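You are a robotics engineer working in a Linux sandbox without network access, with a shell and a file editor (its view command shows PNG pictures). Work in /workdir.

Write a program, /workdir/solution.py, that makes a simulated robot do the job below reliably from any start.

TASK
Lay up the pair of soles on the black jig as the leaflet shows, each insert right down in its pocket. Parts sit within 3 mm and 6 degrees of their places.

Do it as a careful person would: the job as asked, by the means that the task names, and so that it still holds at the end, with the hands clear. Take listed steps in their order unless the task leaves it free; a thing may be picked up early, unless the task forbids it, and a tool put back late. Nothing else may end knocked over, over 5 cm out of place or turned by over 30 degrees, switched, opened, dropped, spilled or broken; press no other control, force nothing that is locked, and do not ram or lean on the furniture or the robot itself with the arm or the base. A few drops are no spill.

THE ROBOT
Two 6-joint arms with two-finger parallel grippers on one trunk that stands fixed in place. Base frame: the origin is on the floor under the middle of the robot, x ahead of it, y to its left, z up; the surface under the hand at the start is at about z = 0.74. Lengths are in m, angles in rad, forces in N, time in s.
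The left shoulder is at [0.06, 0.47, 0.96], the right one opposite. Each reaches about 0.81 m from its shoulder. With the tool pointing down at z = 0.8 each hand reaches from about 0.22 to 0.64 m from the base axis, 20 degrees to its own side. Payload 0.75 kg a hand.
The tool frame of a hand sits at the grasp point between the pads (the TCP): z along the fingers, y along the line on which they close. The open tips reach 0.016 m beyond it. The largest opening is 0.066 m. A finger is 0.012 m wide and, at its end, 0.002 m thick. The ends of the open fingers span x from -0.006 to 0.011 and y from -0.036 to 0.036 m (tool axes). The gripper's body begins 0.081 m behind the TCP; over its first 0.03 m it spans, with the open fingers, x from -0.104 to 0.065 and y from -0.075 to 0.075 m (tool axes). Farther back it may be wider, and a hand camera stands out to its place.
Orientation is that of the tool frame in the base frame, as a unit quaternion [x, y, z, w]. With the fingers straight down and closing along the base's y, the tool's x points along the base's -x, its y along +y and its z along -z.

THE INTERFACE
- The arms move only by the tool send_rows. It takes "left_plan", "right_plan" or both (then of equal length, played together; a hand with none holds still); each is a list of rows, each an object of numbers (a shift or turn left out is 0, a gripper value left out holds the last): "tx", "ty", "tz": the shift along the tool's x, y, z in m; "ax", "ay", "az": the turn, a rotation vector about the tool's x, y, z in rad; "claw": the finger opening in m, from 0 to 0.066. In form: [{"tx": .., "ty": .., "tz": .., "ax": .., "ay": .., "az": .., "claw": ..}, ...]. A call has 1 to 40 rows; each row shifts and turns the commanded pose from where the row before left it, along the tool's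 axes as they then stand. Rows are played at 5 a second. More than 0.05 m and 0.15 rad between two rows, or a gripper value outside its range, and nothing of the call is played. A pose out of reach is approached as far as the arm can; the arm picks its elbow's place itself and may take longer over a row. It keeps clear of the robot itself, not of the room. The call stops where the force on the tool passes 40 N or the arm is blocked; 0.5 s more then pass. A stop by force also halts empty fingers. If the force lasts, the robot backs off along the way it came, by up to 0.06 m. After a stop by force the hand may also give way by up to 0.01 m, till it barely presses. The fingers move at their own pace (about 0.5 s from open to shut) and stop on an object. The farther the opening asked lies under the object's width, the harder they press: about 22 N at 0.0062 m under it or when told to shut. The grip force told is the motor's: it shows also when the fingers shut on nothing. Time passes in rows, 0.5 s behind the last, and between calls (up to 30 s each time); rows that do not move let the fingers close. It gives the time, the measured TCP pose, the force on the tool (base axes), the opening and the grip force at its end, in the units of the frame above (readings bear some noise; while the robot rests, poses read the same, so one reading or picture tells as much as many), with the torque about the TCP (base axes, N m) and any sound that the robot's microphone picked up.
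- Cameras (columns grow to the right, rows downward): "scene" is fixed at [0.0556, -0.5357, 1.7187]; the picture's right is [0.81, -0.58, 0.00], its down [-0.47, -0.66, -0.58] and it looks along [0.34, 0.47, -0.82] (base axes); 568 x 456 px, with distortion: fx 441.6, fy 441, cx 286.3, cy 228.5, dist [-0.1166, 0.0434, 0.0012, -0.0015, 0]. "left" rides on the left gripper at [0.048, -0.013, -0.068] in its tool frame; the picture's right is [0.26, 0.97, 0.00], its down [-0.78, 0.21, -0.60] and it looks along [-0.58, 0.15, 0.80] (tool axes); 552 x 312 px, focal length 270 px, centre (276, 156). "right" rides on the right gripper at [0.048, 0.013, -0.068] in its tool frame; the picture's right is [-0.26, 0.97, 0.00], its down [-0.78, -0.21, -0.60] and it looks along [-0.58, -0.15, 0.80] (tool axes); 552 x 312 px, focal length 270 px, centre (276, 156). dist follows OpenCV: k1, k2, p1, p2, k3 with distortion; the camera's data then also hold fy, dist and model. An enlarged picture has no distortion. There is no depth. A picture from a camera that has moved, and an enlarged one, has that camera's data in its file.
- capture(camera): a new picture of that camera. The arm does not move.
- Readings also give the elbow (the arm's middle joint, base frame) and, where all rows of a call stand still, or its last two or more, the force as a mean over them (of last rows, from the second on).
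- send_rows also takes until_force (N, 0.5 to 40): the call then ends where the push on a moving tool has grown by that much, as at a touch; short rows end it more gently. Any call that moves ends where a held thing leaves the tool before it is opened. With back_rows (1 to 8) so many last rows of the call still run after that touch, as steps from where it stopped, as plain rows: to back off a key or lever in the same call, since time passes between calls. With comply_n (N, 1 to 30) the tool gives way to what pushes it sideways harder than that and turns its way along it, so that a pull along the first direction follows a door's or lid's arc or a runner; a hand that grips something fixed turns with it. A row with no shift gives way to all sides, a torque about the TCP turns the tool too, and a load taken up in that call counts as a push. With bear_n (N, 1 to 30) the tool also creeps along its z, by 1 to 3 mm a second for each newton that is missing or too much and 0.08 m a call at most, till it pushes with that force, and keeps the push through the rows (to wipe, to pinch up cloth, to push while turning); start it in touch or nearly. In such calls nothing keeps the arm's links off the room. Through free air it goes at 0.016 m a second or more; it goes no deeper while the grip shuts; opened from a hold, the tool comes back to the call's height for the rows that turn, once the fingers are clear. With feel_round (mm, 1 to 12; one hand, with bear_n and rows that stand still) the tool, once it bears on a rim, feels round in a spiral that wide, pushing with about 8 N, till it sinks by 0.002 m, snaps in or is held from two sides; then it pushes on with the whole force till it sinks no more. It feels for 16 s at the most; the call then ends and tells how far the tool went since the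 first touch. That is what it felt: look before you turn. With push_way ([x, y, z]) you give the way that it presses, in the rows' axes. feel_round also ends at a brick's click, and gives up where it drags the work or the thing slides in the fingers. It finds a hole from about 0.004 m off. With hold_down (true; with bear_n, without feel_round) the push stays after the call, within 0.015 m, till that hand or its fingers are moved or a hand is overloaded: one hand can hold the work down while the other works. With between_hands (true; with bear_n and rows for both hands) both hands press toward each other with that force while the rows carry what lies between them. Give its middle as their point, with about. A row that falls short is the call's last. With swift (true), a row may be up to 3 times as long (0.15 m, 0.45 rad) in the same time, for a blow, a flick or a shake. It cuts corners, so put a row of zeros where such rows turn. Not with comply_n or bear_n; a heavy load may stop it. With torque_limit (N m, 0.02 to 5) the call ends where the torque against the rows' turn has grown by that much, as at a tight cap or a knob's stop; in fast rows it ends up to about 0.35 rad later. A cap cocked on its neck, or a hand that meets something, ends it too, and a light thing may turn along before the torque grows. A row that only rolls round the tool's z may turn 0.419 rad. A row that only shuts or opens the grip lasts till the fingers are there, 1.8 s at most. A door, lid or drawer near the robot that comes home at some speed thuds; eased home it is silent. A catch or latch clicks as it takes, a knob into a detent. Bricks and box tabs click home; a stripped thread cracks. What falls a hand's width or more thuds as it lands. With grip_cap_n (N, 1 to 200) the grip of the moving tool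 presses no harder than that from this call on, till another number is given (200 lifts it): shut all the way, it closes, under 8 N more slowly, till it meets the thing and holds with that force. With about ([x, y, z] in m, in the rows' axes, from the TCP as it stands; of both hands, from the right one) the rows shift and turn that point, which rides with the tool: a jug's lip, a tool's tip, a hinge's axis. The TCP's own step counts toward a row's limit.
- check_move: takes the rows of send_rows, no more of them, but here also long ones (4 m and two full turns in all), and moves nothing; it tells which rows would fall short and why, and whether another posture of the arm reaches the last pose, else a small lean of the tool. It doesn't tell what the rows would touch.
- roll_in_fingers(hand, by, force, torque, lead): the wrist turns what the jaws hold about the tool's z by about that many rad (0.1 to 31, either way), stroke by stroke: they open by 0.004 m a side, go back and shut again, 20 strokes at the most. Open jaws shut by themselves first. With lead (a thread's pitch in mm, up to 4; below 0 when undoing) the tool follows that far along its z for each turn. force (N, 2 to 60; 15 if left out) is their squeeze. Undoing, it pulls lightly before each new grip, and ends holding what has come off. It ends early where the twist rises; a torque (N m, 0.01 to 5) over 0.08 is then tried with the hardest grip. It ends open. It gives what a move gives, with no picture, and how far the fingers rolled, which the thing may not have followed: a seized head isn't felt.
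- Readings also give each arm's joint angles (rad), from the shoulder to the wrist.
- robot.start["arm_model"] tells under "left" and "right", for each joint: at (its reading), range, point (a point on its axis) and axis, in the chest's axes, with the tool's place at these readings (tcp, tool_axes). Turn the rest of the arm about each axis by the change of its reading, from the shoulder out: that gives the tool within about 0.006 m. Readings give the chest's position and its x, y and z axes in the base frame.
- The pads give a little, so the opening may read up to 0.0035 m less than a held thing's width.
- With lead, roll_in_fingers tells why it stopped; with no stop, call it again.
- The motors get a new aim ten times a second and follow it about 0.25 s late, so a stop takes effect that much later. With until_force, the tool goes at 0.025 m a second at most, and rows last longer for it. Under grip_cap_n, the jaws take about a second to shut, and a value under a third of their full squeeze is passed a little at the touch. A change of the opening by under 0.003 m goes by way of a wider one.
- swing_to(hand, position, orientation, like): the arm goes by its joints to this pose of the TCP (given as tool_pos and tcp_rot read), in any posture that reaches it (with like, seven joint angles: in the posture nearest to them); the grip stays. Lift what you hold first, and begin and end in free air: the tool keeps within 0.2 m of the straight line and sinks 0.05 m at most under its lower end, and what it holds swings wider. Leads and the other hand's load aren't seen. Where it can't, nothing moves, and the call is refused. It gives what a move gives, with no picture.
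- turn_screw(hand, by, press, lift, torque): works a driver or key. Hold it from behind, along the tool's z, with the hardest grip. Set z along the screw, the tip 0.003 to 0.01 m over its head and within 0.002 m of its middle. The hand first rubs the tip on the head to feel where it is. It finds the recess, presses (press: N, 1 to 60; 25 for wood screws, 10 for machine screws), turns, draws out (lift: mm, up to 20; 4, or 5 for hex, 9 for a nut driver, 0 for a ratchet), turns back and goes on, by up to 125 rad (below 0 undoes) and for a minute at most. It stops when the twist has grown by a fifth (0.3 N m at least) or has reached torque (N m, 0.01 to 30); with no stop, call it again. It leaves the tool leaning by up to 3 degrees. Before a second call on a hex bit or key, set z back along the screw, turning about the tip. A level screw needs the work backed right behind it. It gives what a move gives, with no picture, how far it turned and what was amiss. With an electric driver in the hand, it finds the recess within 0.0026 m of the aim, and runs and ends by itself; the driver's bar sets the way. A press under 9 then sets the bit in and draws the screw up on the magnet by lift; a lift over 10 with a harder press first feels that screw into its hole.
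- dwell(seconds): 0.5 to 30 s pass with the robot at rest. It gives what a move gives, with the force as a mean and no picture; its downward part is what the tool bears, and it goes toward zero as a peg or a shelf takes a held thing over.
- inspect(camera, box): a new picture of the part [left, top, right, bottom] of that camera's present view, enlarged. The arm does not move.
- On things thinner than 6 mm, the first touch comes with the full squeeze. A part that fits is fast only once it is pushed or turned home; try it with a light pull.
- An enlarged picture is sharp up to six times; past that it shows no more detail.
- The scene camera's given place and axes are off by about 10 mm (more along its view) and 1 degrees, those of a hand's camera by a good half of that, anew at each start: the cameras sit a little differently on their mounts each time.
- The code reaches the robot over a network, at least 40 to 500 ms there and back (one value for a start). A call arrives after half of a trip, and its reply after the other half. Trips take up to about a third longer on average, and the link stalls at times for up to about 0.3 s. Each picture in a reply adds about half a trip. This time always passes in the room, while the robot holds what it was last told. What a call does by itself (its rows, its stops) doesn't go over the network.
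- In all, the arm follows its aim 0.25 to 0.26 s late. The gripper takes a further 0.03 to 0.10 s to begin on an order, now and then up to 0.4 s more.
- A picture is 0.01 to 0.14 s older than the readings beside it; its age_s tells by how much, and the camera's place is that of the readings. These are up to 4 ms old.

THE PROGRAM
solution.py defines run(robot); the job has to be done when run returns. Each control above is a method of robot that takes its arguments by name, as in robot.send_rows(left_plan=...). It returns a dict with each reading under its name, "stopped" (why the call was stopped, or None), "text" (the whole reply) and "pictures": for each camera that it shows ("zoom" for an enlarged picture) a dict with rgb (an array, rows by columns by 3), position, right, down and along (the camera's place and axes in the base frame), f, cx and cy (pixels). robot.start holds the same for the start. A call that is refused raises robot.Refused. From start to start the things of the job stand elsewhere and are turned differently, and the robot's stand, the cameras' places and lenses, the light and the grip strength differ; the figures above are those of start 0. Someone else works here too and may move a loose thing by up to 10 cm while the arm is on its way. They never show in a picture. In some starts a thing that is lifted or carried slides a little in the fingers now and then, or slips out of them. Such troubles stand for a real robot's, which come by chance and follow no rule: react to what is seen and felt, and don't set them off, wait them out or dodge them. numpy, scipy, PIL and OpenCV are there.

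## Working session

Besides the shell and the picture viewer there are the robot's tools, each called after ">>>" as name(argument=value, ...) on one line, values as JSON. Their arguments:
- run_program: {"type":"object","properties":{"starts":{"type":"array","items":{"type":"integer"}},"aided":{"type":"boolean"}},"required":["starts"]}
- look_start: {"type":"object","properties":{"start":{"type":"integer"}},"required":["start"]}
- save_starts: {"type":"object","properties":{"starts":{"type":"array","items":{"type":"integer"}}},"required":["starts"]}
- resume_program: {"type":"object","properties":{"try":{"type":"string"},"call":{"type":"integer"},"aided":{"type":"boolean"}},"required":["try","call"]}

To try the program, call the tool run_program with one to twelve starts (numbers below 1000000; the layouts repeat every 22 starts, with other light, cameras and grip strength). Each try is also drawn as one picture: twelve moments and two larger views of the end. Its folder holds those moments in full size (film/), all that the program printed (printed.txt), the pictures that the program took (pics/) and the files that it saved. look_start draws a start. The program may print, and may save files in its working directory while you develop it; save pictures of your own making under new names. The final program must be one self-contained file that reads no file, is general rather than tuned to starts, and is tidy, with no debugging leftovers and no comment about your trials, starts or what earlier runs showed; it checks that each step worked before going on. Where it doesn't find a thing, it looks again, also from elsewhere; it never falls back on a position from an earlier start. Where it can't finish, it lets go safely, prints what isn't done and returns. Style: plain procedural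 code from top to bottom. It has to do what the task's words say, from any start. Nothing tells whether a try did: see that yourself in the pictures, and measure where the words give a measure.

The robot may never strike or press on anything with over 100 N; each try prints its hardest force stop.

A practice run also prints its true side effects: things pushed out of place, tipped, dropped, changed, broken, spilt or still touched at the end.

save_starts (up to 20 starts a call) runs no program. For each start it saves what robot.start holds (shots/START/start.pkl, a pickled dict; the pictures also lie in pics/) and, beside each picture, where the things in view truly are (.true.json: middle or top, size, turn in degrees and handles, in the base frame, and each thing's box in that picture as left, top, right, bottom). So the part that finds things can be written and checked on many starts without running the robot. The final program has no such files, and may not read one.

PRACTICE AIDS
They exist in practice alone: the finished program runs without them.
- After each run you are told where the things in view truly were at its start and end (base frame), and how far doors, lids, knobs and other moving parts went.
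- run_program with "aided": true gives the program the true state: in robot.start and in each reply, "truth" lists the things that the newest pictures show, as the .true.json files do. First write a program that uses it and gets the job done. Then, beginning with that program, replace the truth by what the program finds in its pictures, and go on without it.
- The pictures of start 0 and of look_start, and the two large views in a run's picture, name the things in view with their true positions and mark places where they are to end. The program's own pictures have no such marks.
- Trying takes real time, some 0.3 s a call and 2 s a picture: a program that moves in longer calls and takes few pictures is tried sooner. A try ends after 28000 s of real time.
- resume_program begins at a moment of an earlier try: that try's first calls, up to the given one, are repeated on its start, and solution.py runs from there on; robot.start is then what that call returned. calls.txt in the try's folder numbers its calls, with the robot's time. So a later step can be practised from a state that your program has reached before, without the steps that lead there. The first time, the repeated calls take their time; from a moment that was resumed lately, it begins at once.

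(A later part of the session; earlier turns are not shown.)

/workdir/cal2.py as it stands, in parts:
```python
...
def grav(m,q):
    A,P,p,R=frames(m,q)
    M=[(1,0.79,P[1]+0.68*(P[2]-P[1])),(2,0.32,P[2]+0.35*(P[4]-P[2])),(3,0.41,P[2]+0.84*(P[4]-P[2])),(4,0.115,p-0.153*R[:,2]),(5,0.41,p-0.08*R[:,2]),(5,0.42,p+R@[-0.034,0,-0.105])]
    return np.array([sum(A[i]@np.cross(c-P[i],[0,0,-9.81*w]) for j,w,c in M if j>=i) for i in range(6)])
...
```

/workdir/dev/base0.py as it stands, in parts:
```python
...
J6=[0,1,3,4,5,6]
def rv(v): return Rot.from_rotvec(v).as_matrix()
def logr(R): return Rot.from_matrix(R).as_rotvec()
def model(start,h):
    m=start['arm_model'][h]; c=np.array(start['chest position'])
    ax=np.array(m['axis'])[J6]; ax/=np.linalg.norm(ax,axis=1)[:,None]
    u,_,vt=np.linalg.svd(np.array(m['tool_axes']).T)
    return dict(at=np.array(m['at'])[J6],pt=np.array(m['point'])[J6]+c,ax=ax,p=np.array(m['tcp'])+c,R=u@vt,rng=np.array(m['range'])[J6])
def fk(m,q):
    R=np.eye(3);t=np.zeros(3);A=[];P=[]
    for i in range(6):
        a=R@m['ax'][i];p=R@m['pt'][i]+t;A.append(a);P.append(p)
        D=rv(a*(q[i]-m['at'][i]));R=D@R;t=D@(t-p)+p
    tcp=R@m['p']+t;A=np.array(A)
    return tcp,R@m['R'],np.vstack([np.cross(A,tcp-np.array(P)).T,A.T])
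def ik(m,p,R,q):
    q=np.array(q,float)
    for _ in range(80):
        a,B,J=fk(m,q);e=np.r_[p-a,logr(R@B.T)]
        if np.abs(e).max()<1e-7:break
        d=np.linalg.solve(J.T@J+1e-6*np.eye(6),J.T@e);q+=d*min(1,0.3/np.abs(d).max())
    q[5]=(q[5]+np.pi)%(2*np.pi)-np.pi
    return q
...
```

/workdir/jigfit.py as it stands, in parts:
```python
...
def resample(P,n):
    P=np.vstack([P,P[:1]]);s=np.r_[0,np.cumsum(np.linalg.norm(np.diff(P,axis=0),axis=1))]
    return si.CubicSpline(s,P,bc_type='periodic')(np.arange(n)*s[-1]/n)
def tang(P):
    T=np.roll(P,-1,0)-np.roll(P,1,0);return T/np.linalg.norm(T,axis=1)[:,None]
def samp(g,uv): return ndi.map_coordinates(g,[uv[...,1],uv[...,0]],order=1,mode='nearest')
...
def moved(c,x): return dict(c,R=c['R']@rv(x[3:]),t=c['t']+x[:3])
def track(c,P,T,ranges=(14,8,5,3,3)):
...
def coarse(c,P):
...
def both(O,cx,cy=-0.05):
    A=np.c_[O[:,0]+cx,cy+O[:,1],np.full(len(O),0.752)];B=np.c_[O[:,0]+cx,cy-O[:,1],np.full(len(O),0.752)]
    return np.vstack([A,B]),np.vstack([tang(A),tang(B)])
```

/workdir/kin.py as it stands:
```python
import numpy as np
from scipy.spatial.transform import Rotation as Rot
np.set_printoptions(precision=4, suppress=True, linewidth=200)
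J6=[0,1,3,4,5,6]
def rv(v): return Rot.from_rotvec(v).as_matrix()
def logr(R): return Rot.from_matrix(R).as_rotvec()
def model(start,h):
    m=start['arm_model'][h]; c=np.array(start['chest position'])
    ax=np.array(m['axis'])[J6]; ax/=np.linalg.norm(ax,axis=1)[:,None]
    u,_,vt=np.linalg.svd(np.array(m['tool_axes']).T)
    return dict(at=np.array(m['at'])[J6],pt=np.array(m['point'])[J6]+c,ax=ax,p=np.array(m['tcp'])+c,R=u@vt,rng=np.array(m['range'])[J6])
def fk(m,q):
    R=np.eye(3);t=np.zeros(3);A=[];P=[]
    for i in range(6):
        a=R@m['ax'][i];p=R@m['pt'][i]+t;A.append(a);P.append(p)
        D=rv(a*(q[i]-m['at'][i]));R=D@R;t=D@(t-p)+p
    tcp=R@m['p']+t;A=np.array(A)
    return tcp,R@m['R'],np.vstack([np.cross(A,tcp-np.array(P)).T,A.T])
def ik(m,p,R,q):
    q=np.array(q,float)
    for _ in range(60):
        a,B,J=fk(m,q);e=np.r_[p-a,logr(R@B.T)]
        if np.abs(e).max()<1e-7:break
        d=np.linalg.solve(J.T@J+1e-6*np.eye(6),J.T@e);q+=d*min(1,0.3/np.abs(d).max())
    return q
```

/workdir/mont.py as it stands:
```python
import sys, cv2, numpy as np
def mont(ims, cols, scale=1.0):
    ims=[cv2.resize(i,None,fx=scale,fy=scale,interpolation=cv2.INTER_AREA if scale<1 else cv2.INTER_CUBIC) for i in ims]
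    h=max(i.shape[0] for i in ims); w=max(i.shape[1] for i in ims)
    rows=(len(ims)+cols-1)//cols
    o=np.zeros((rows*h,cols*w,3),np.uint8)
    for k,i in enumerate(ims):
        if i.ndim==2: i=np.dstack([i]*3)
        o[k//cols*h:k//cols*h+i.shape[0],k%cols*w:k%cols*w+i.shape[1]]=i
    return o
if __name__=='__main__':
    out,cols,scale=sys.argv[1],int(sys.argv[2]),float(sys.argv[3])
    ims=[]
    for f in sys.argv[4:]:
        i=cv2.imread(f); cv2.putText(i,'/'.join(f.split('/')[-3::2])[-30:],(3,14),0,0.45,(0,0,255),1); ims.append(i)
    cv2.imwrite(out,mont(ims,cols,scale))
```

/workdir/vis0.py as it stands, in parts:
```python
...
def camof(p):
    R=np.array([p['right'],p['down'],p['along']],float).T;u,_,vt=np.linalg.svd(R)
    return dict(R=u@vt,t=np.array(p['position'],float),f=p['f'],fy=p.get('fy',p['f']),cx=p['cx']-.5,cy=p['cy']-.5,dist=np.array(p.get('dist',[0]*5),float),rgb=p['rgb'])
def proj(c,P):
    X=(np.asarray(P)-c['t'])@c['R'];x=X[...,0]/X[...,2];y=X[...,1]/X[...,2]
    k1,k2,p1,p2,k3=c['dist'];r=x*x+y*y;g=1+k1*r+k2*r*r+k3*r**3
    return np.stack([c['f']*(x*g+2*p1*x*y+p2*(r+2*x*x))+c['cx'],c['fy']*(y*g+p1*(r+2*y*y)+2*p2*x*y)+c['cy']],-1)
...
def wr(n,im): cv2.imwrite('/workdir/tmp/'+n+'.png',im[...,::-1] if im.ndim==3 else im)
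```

View /workdir/tmp/a.png

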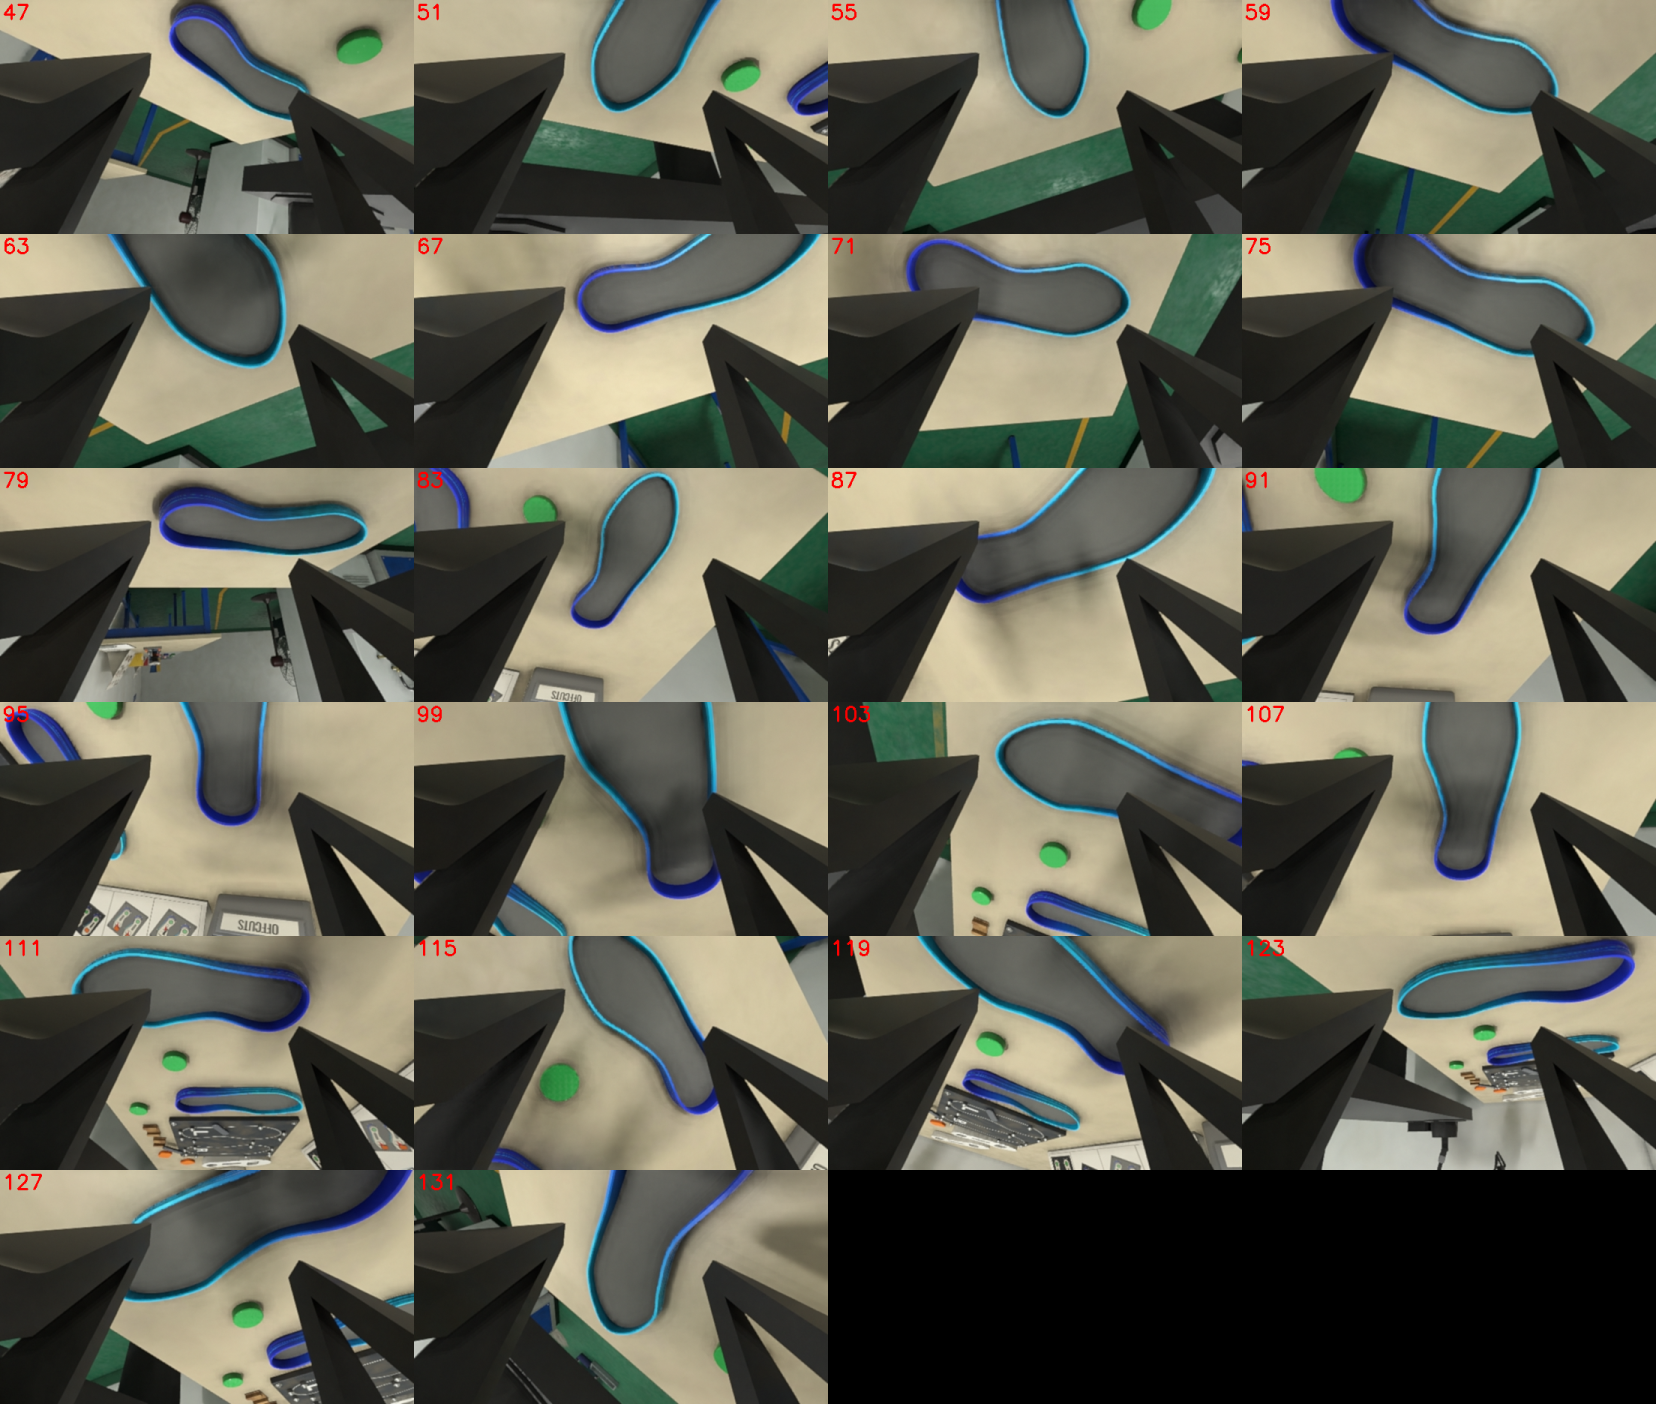

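View /workdir/tmp/b.png

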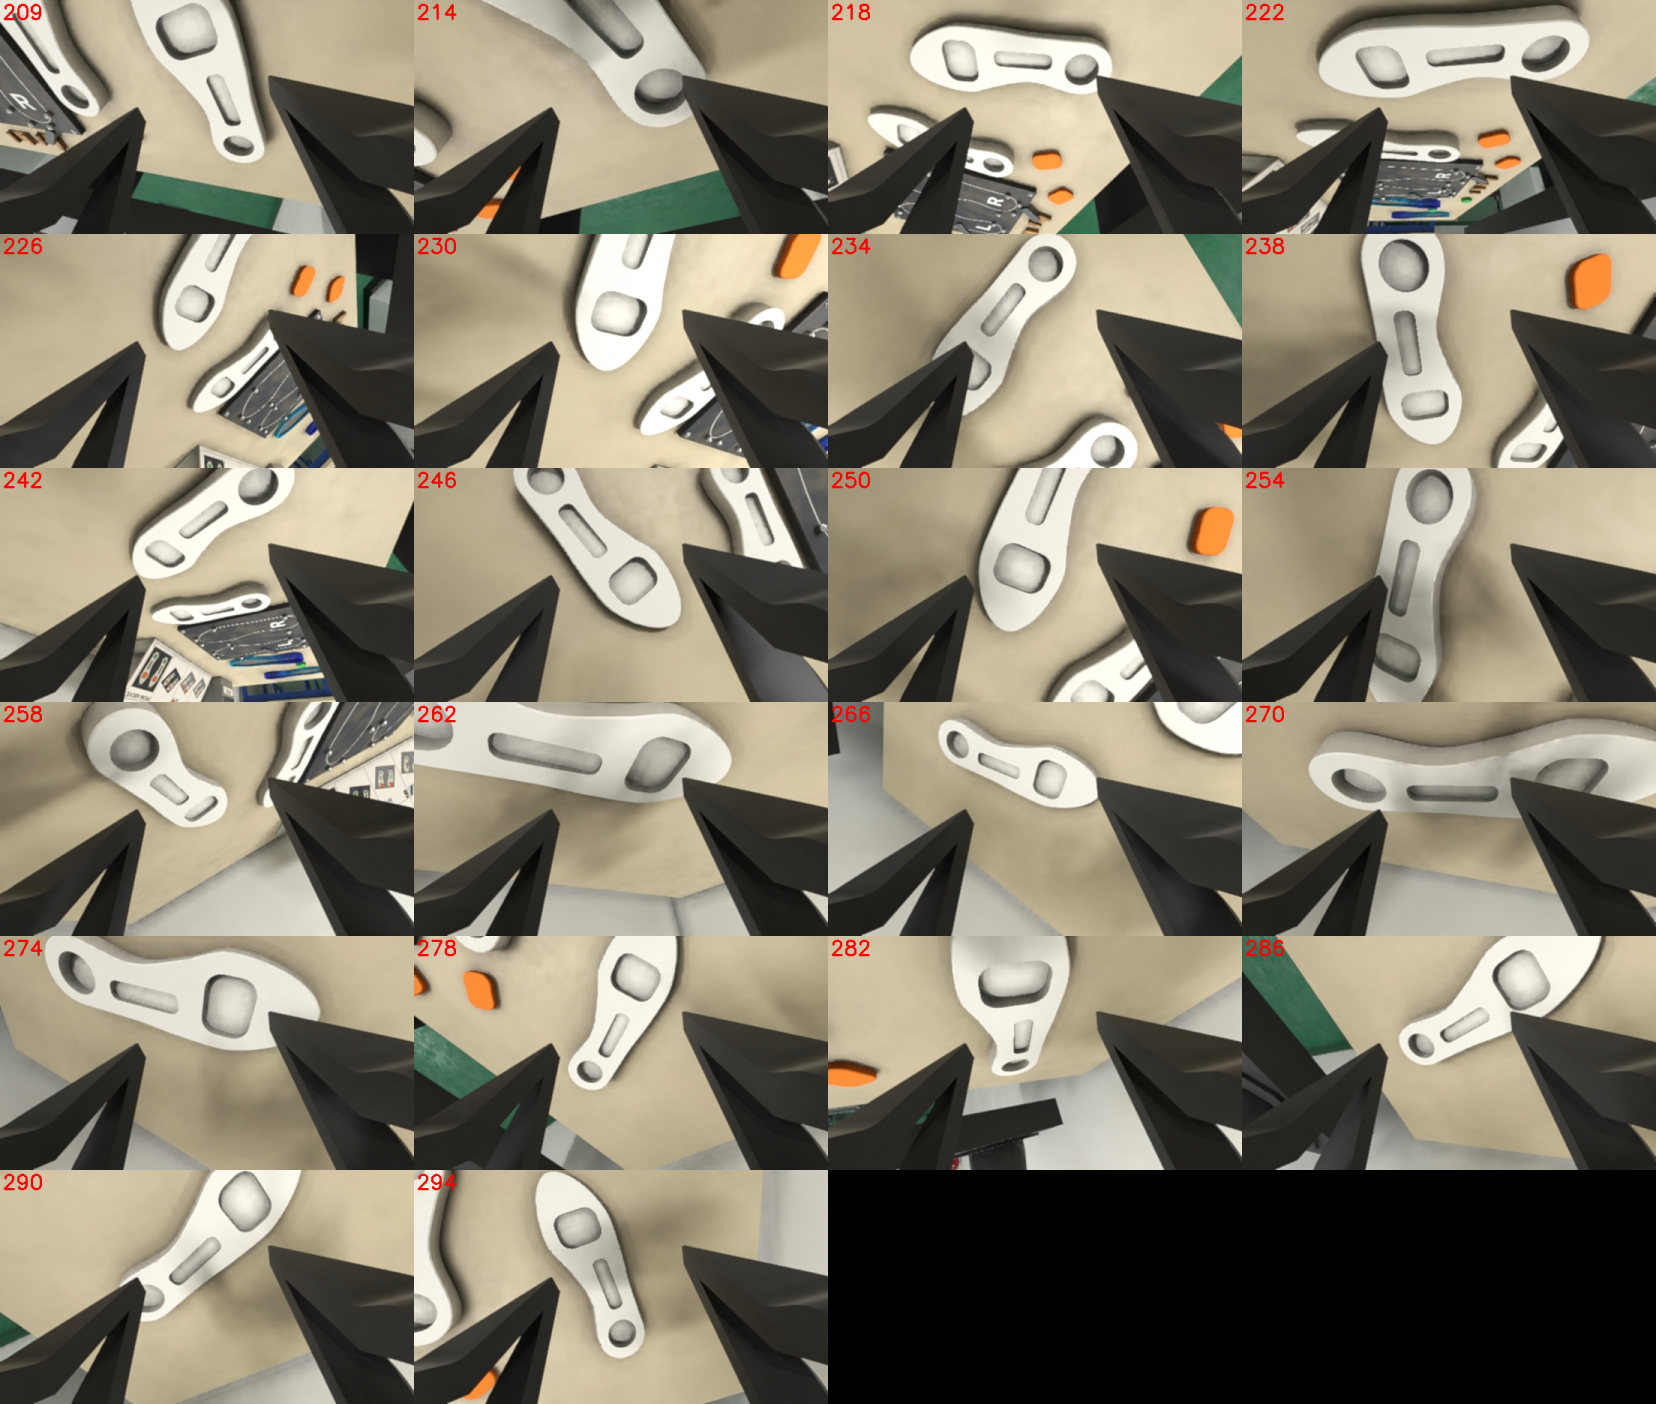

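View /workdir/tmp/c.png

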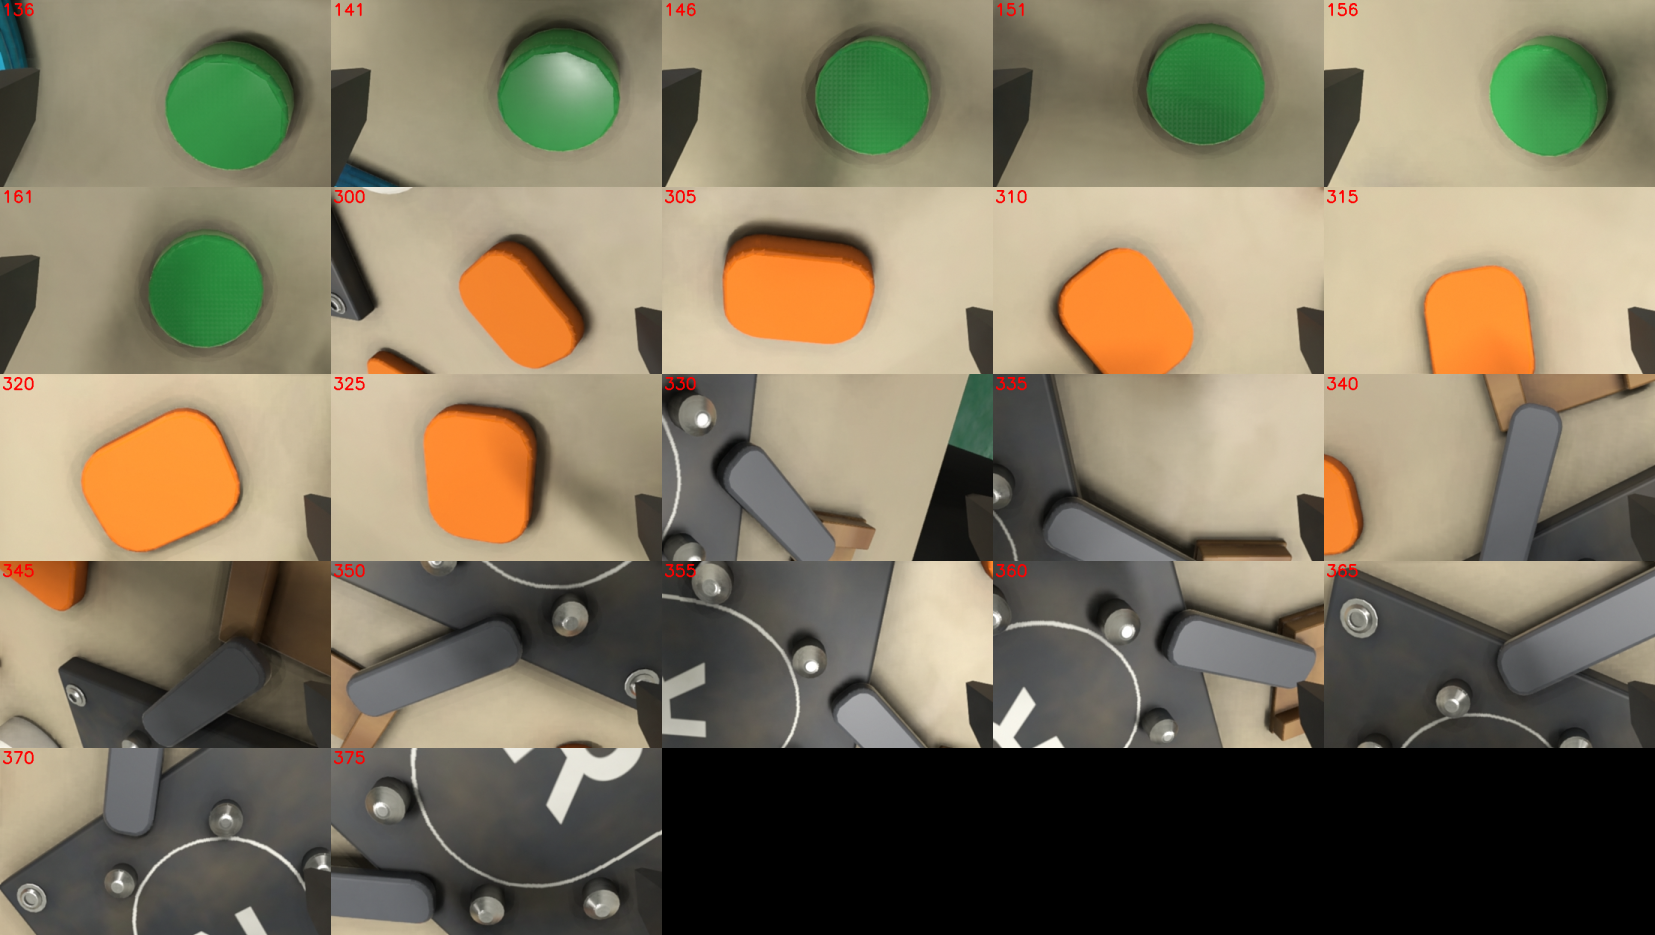

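View /workdir/tmp/d.png

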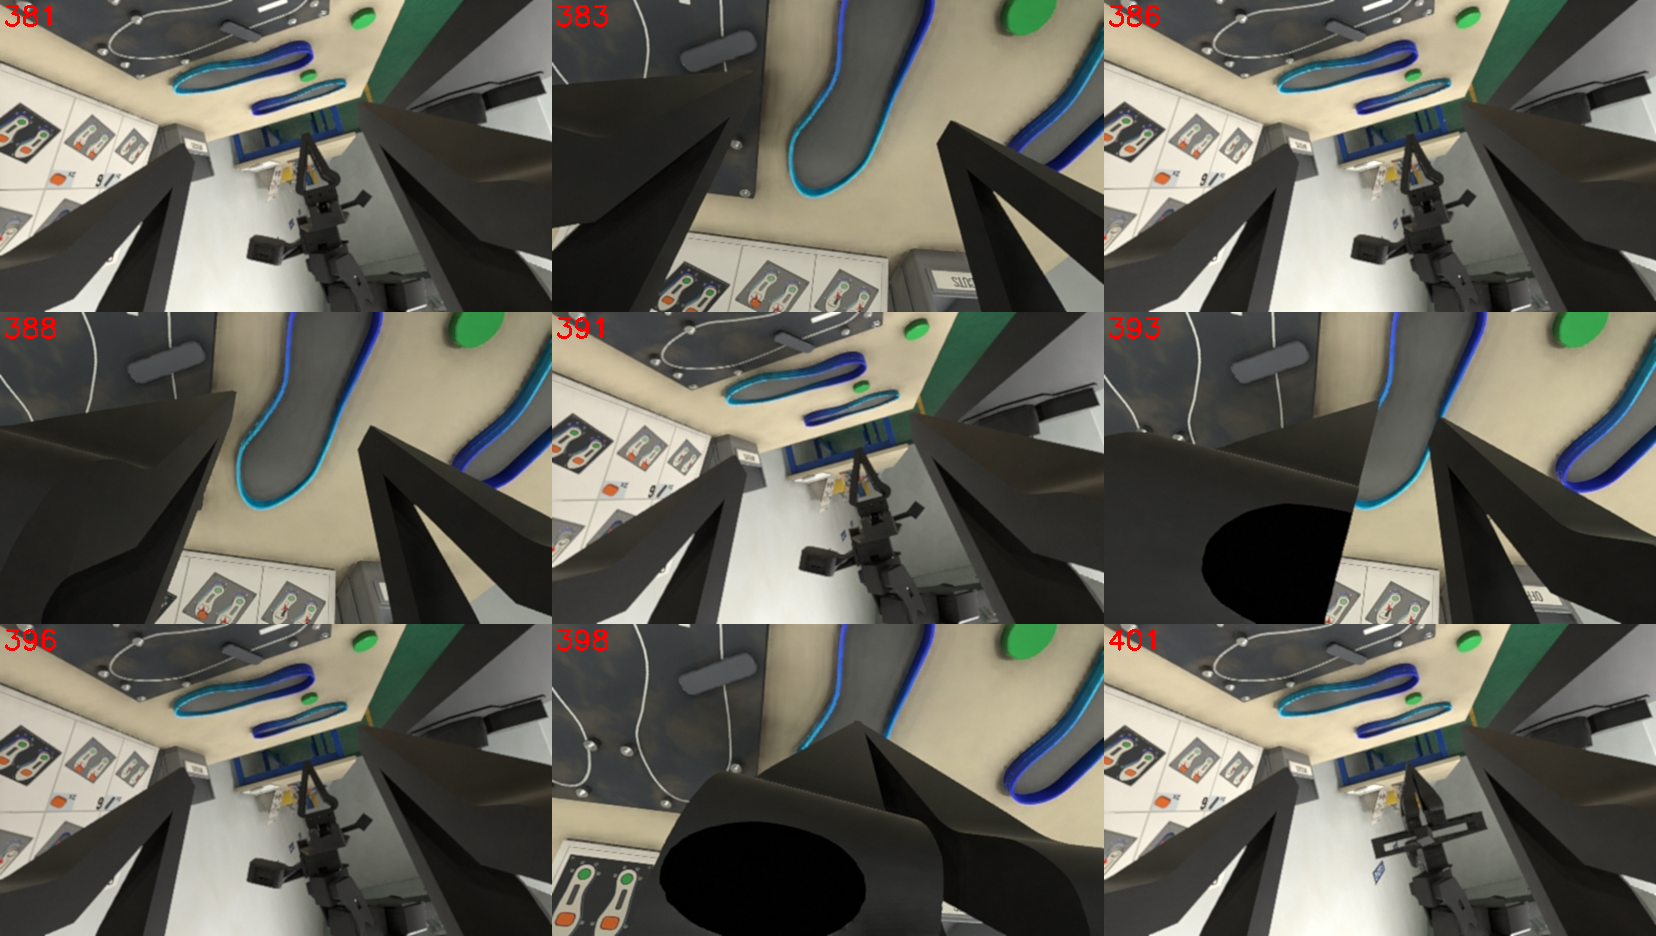

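```bash
cd /workdir; cat > cal4.py <<'EOF'
from cal2 import *
O=np.load('tmp/O1.npy')
MT={'left':np.array([0.0474,-0.0126,-0.068]),'right':np.array([0.0476,0.0126,-0.068])}
MR={'left':rv([-0.5445,-0.4188,1.2634]),'right':rv([-0.4485,-0.5822,1.7589])}
def qof(m,h,c0,r):
    R=c0['R']@MR[h].T;return ik(m,c0['t']-R@MT[h],R,np.array(r[h+'_joint angles'])[J6])
def tool(m,q,x):
    p,R,_=fk(m,q+x[:6]+x[12:18]*grav(m,q));B=rv([0,0,x[21]])
    return B@(p-[.5,0,.75])+[.5,0,.75]+x[18:21],B@R
def camp(m,h,q,x):
    p,R=tool(m,q,x);return p+R@(MT[h]+x[6:9]),R@MR[h]@rv(x[9:12])
SIG=np.r_[[.04]*6,[.006]*3,[.008]*3,[.002]*6,.012,.012,.006,.006,.01]
def calibrate(run,cx):
    L=pickle.load(open(run+'/log.pkl','rb'));out={};P,T=both(O,cx);r=L[0][2]
    pics={}
    for i,l in enumerate(L):
        if 'left_tool_pos' in l[2]: r=l[2]
        if l[0] in('capture','inspect') and l[1]['camera']!='scene':
            h=l[1]['camera'];c0=camof(list(l[2]['pictures'].values())[0]);m=model(L[0][2],h)
            pics[i]=dict(h=h,c0=c0,q=qof(m,h,c0,r),tag=l[3].get('tag','jig'),w=r[h+'_width'])
    for h in('left','right'):
        m=model(L[0][2],h);V=[v for v in pics.values() if v['h']==h and v['tag']=='jig']
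        for v in V: v['cj']=max([track(c,P,T) for c in coarse(v['c0'],P)],key=lambda o:o[1].sum())[0]
        def f(x):
            e=[]
            for v in V:
                p,R=camp(m,h,v['q'],x);ctr=np.array([cx,-.05,.752]);e.append(np.r_[(p-ctr-(v['cj']['t']-ctr)*(1+x[22]))*1000,logr(R@v['cj']['R'].T)*200]/0.15)
            return np.r_[np.ravel(e),x/SIG]
        s=least_squares(f,np.zeros(23),method='lm');x=s.x;print(run,h,'rms',np.sqrt((s.fun[:-23]**2).mean())*.15,'scale',x[22],'mount',x[6:12]*1000)
        for v in pics.values():
            if v['h']==h: p,R=camp(m,h,v['q'],x);v['c']=dict(v['c0'],t=p,R=R);v['tool']=tool(m,v['q'],x);v['x']=x
    return pics
if __name__=='__main__':
    pics=calibrate('runs/007_start10',0.48);pickle.dump(pics,open('tmp/pics10.pkl','wb'))
    for s,cx in((0,.48),(4,.53),(6,.48),(7,.53)): pickle.dump(calibrate(f'runs/006_start{s}',cx),open(f'tmp/pics{s}.pkl','wb'))
EOF
python3 cal4.py; python3 - <<'EOF'
from vis0 import *
from mont import mont
pics=pickle.load(open('tmp/pics10.pkl','rb'))
def o2(c,ctr,yaw,z,s=0.0003,L=0.125,W=0.055):
    X,Y=np.meshgrid(np.arange(-L,L,s),-np.arange(-W,W,s));P=np.stack([X,Y,0*X],-1)@rv([0,0,np.radians(yaw)]).T+[*ctr,z]
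    uv=proj(c,P).astype(np.float32);im=cv2.remap(c['rgb'],uv[...,0],uv[...,1],cv2.INTER_LINEAR).astype(np.float32)
    im[(im.max(2)<60)]=np.nan;return im
ims=[]
import warnings;warnings.simplefilter('ignore')
for tag,ctr,yaw,zs in(('midsole',(0.463,-0.399),18,(0.763,0.759)),('outsole',(0.412,0.363),175,(0.759,0.755,0.751,0.745))):
    for z in zs: ims.append(np.nan_to_num(np.nanmedian([o2(v['c'],ctr,yaw,z) for v in pics.values() if v['tag']==tag],0)).astype(np.uint8))
wr('a',mont(ims,2));pickle.dump(ims,open('tmp/med.pkl','wb'))
EOF
```

```text
runs/007_start10 left rms 0.24081344459060283 scale -0.002372968261627436 mount [ -4.7607  -6.7569   2.8042 -10.1815   0.975    2.8855]
runs/007_start10 right rms 0.11747472527372942 scale -0.0064437888377114035 mount [ 7.4155  4.0384 -2.6087  2.6949 -4.7356 -4.1449]
runs/006_start0 left rms 0.38583148215248636 scale -0.0024723370106836387 mount [ 8.2093 -1.4793 -8.3403  3.0012  1.8154 -0.9831]
runs/006_start0 right rms 0.25318631827321214 scale -0.003251742721442011 mount [-6.9845  1.4228  0.1466 -9.0471  0.7268 -0.631 ]
runs/006_start4 left rms 0.1531934840563895 scale -0.003497191838021773 mount [-4.0374  3.1254  4.8643 -4.1428  3.7277  9.6832]
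runs/006_start4 right rms 0.10174418381740166 scale -0.006530461448073474 mount [ 1.4763  6.8871  5.6002 -4.7059  1.0741 -0.3744]
runs/006_start6 left rms 0.10690646145723594 scale -0.006573059939655861 mount [ 2.2822  0.6701 -6.9832 10.8177  1.5377  0.8619]
runs/006_start6 right rms 0.15159559662988278 scale -0.006244911861665166 mount [ -0.956    3.5236   2.0053   1.3851 -13.9483 -10.814 ]
runs/006_start7 left rms 0.16888165193334762 scale -0.005979724894412991 mount [ 6.1723 -4.1822 -7.1207  2.6714 -2.9178 -4.2269]
runs/006_start7 right rms 0.14922694127266 scale -0.005703754884331337 mount [ 4.6047  2.7712 -0.1377  8.0976 -0.8426 -0.2058]
```

View /workdir/tmp/a.png

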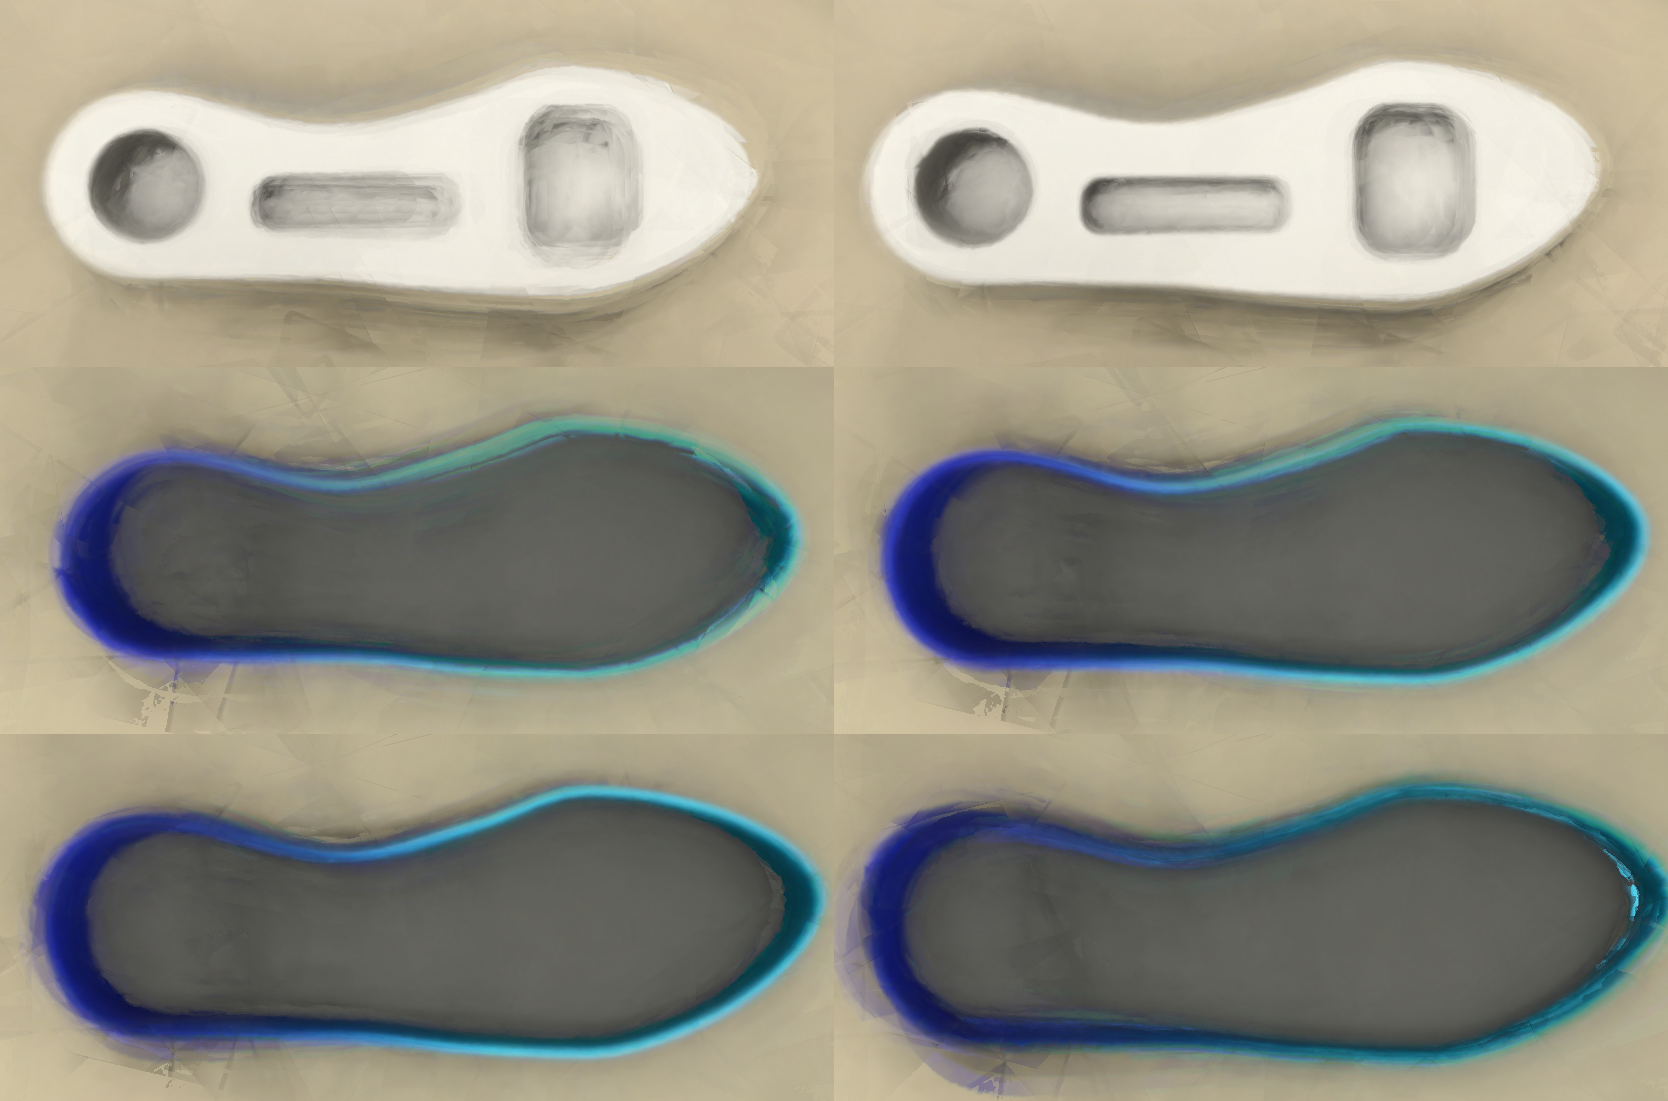

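```bash
cd /workdir; cat > shape.py <<'EOF'
from jigfit import *
import scipy.sparse as sp, scipy.sparse.linalg as spl
def rrect(a,b,r,n):
    P=[]
    for k,(sx,sy) in enumerate([(1,1),(-1,1),(-1,-1),(1,-1)]):
        t=np.pi/2*(k+np.linspace(0,1,30));P.append(np.c_[sx*(a/2-r)+r*np.cos(t),sy*(b/2-r)+r*np.sin(t)])
    P=np.vstack(P+[P[0][:1]]);s=np.r_[0,np.cumsum(np.linalg.norm(np.diff(P,axis=0),axis=1)+1e-12)];u=np.arange(n)*s[-1]/n
    return np.c_[np.interp(u,s,P[:,0]),np.interp(u,s,P[:,1])]
def nrm(P):
    t=tang(P[:,:2]);return np.c_[t[:,1],-t[:,0],np.zeros(len(t))]
def ccw(P): return P if (P[:,0]*np.roll(P[:,1],-1)-P[:,1]*np.roll(P[:,0],-1)).sum()>0 else P[::-1]
def step_search(c,P,Nout,g,rng,thr,bad):
    T=np.c_[-Nout[:,1],Nout[:,0],Nout[:,2]*0]
    uv=proj(c,P);d=proj(c,P+T*1e-4)-uv;n=np.c_[-d[:,1],d[:,0]];n/=np.linalg.norm(n,axis=1)[:,None]
    n*=np.sign(((proj(c,P+Nout*1e-4)-uv)*n).sum(1))[:,None]
    k=np.arange(-rng-3,rng+3.01,0.5);S=uv[:,None]+k[None,:,None]*n[:,None]
    r=-ndi.gaussian_filter1d(samp(g,S),1.5,axis=1,order=1)[:,6:-6]*2;k=k[6:-6]
    i=np.clip(np.argmax(r*(1-.4*(k/rng)**2),1),2,len(k)-3);a=np.arange(len(i))
    i=i+np.argmax(np.stack([r[a,i+j] for j in(-1,0,1)],1),1)-1
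    off=k[i]+.5*np.clip(.5*(r[a,i-1]-r[a,i+1])/np.minimum(r[a,i-1]-2*r[a,i]+r[a,i+1],-1e-6),-1,1)
    h,w=g.shape;ok=(r[a,i]>thr)&(uv[:,0]>4)&(uv[:,0]<w-5)&(uv[:,1]>4)&(uv[:,1]<h-5)&(samp(bad,uv)<.1)&(((P-c['t'])@c['R'])[:,2]>0.03)
    return uv+n*off[:,None],n,ok
def local(c,ctr,yaw):
    R=rv([0,0,np.radians(yaw)]);return dict(c,t=R.T@(c['t']-ctr),R=R.T@c['R'])
def ba(cams,C,walls,feat,thr,ranges,zs=3e4,ns=6e3):
    names=list(C);off=np.r_[0,np.cumsum([2*len(C[k]) for k in names])];O=dict(zip(names,off));nv=off[-1]+6*len(cams);acc=np.zeros((len(cams),6))
    for rng in ranges:
        rows=[];E=[];I=[];Jx=[];V=[];n0=0;cnt={k:0 for k in names}
        for ci,c in enumerate(cams):
            for rings,sg in walls:
                Nn=nrm(C[rings[0]])*sg
                ext=[]
                uv=proj(c,C[rings[0]]);d=proj(c,C[rings[0]]+np.cross([0,0,1],Nn)*1e-4)-uv;n=np.c_[-d[:,1],d[:,0]];n*=np.sign(((proj(c,C[rings[0]]+Nn*1e-4)-uv)*n).sum(1))[:,None];n/=np.linalg.norm(n,axis=1)[:,None]
                ext=np.array([(proj(c,C[k])*n).sum(1) for k in rings]);best=ext.argmax(0)
                for j,k in enumerate(rings):
                    P=C[k];Nk=nrm(P);m,n,ok=step_search(c,P,Nk*sg,c['g'],rng,thr,c['bad']);ok&=best==j
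                    if not ok.any():continue
                    e=lambda c,P:((proj(c,P)-m)*n).sum(1)[ok];e0=e(c,P);w=1/np.sqrt(1+(e0/(rng/5))**2)/0.4;idx=np.nonzero(ok)[0];r=n0+np.arange(len(idx));n0+=len(idx);cnt[k]+=len(idx)
                    for col,val in [(O[k]+2*idx,e(c,P+Nk*1e-6)),(O[k]+2*idx+1,e(c,P+[0,0,1e-6]))]+[(np.full(len(idx),off[-1]+6*ci+a),e(moved(c,1e-6*np.eye(6)[a]),P)) for a in range(6)]:
                        I.append(r);Jx.append(col);V.append((val-e0)/1e-6*w)
                    E.append(e0*w);rows.append(e0)
        A=sp.csr_matrix((np.concatenate(V),(np.concatenate(I),np.concatenate(Jx))),shape=(n0,nv));H=(A.T@A).toarray();b=-A.T@np.concatenate(E)
        for k in names:
            n=len(C[k]);D=np.roll(np.eye(n),1,0)+np.roll(np.eye(n),-1,0)-2*np.eye(n);iz=O[k]+2*np.arange(n)+1;D3=D@(np.roll(np.eye(n),1,0)-np.eye(n))
            H[np.ix_(iz,iz)]+=zs**2*D.T@D+200**2*np.eye(n);b[iz]-=zs**2*D.T@D@C[k][:,2]
            Nk=nrm(C[k]);D4=D@D
            for a in(0,1): M=D4*Nk[:,a];H[np.ix_(iz-1,iz-1)]+=ns**2*M.T@M/9;b[iz-1]-=ns**2*M.T@(D4@C[k][:,a])/9
            H[iz-1,iz-1]+=200**2
        pw=np.tile([1/.0004]*3+[1/.002]*3,len(cams))**2;ic=off[-1]+np.arange(6*len(cams));H[ic,ic]+=pw;b[ic]-=pw*acc.ravel()
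        x=np.linalg.solve(H,b)
        for k in names: d=x[O[k]:O[k]+2*len(C[k])].reshape(-1,2);C[k]=C[k]+nrm(C[k])*d[:,:1]+d[:,1:]*[0,0,1]
        for ci in range(len(cams)): d=x[off[-1]+6*ci:][:6];acc[ci]+=d;cams[ci]=moved(cams[ci],d)
        print(rng,'med',np.median(np.abs(np.concatenate(rows))).round(3),cnt)
    print('cam shift',np.abs(acc).mean(0)*1000)
def draw(c,curves,s=2):
    im=cv2.resize(c['rgb'],None,fx=s,fy=s,interpolation=cv2.INTER_CUBIC)
    for P,col in zip(curves,[(255,0,0),(255,255,0),(255,0,255),(0,255,0),(0,255,255),(255,128,0),(255,0,0),(255,255,0)]):
        for u in (proj(c,P)+.5)*s-.5:
            if np.abs(u).max()<5000: cv2.circle(im,tuple(np.round(u*16).astype(int)),16,col,-1,cv2.LINE_AA,4)
    return im
def plot(C,s=6500):
    im=np.full((900,1650,3),255,np.uint8)
    for x in range(-120,121,10): cv2.line(im,(int(825+x*s/1000),0),(int(825+x*s/1000),900),(220,220,220));cv2.putText(im,str(x),(int(815+x*s/1000),890),0,.4,(0,0,0))
    for y in range(-40,41,10): cv2.line(im,(0,int(300-y*s/1000)),(1650,int(300-y*s/1000)),(220,220,220));cv2.putText(im,str(y),(0,int(300-y*s/1000)),0,.4,(0,0,0))
    for z in range(0,26,5): cv2.line(im,(0,int(860-z*10)),(1650,int(860-z*10)),(220,220,220));cv2.putText(im,str(z),(0,int(860-z*10)),0,.4,(0,0,0))
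    for P,col in zip(C,[(255,0,0),(200,160,0),(255,0,255),(0,160,0),(0,160,255),(255,128,0),(0,0,0),(100,100,100),(0,0,255)]):
        cv2.polylines(im,[np.int32(np.c_[825+P[:,0]*s,300-P[:,1]*s]*16),np.int32(np.c_[825+P[:,0]*s,860-P[:,2]*10000]*16)],True,col,1,cv2.LINE_AA,4)
    return im
EOF
cat > shape1.py <<'EOF'
from shape import *
from mont import mont
pics=pickle.load(open('tmp/pics10.pkl','rb'));med=pickle.load(open('tmp/med.pkl','rb'))
def contour(mask):
    C=max(cv2.findContours(mask.astype(np.uint8),0,1)[0],key=len)[:,0].astype(float)
    C=ndi.gaussian_filter1d(C,8,axis=0,mode='wrap')[::8];return ccw(np.c_[C[:,0]*.0003-.125,.055-C[:,1]*.0003])
z3=lambda P,z:np.c_[P,np.zeros(len(P))+z]
def cams(tag,ctr,yaw,f):
    o=[]
    for v in pics.values():
        if v['tag']==tag:
            c=local(v['c'],np.array(ctr),yaw);a=c['rgb'].astype(np.float32);c['g']=f(a)
            dark=(a.max(2)<62)&(np.ptp(a,axis=2)<18);dark=cv2.morphologyEx(dark.astype(np.uint8),cv2.MORPH_OPEN,np.ones((9,9)));c['bad']=cv2.dilate(dark,np.ones((13,13))).astype(np.float32);o.append(c)
    return o
P=resample(contour(med[1][...,2]>190),100);zf=lambda P:z3(P,np.interp(P[:,0],[-.09,.05],[.023,.017]))
M=dict(top=zf(P),heel=zf(rrect(.036,.036,.018,24)+[-.0815,-.001]),shank=zf(rrect(.062,.018,.006,40)+[-.019,-.0065]),pad=zf(rrect(.038,.048,.012,36)+[.049,.001]))
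cm=cams('midsole',(0.463,-0.399,.74),18,lambda a:a[...,2])
ba(cm,M,[(['top'],1),(['heel'],-1),(['shank'],-1),(['pad'],-1)],None,4,(10,8,6,4,3,3,2,2),ns=1e3)
a=med[4].astype(int);P=resample(contour(ndi.binary_fill_holes(a[...,2]-a[...,0]>30)),100);Nn=nrm(P)[:,:2];zt=np.interp(P[:,0],[-.09,-.02],[.019,.012])
S=dict(ot=z3(P,zt),ob=z3(P-Nn*.001,0.001),it=z3(P-Nn*.003,zt),ib=z3(P-Nn*.003,.005))
co=cams('outsole',(0.412,0.363,.74),175,lambda a:a[...,2]-a[...,0])
ba(co,S,[(['ot','ob'],1),(['it','ib'],-1)],None,6,(10,8,6,4,3,3,2,2),ns=1e3)
pickle.dump((M,S,cm,co),open('tmp/shape1.pkl','wb'))
wr('a',np.vstack([plot(M.values()),plot(S.values())]))
for k,P in {**M,**S}.items(): print(k,P.min(0)*1000,P.max(0)*1000,np.ptp(P,axis=0)*1000)
EOF
python3 shape1.py | cut -c1-150
```

```text
10 med 1.433 {'top': 1693, 'heel': 409, 'shank': 797, 'pad': 688}
8 med 0.131 {'top': 1698, 'heel': 407, 'shank': 802, 'pad': 694}
6 med 0.111 {'top': 1696, 'heel': 408, 'shank': 803, 'pad': 695}
4 med 0.109 {'top': 1694, 'heel': 408, 'shank': 803, 'pad': 695}
3 med 0.106 {'top': 1691, 'heel': 408, 'shank': 803, 'pad': 695}
3 med 0.104 {'top': 1691, 'heel': 408, 'shank': 803, 'pad': 695}
2 med 0.103 {'top': 1689, 'heel': 408, 'shank': 803, 'pad': 695}
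2 med 0.102 {'top': 1689, 'heel': 408, 'shank': 803, 'pad': 695}
cam shift [0.4472 0.2642 0.2436 1.6507 1.0712 0.8698]
10 med 1.822 {'ot': 1125, 'ob': 396, 'it': 482, 'ib': 978}
8 med 0.419 {'ot': 1103, 'ob': 423, 'it': 560, 'ib': 891}
6 med 0.32 {'ot': 1115, 'ob': 416, 'it': 627, 'ib': 828}
4 med 0.249 {'ot': 1128, 'ob': 407, 'it': 706, 'ib': 747}
3 med 0.193 {'ot': 1130, 'ob': 405, 'it': 767, 'ib': 675}
3 med 0.167 {'ot': 1130, 'ob': 404, 'it': 814, 'ib': 624}
2 med 0.157 {'ot': 1130, 'ob': 404, 'it': 859, 'ib': 571}
2 med 0.142 {'ot': 1123, 'ob': 414, 'it': 884, 'ib': 539}
cam shift [0.371  0.2266 0.255  1.2105 1.544  1.1089]
top [-112.4954  -36.5082   11.5203] [108.0025  37.9227  21.7203] [220.4979  74.4309  10.2   ]
heel [-99.2867 -18.1467  20.2184] [-64.5139  16.4184  21.5727] [34.7728 34.5652  1.3543]
shank [-50.8269 -15.1106  16.4225] [10.2913  1.9709 19.1496] [61.1182 17.0815  2.7272]
pad [ 29.8309 -22.8484  13.4612] [66.8958 24.1412 15.4428] [37.0649 46.9897  1.9816]
ot [-109.4851  -41.7497   10.332 ] [119.9249  39.451   16.4907] [229.41    81.2007   6.1587]
ob [-109.1542  -41.3219   -0.8718] [118.2374  38.6322  -0.0028] [227.3915  79.9541   0.869 ]
it [-106.6968  -38.8993    9.5963] [117.1484  36.3616  15.8696] [223.8452  75.2608   6.2733]
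ib [-107.643   -44.7463   -3.3302] [124.457   42.1744   4.5866] [232.1     86.9207   7.9168]
```

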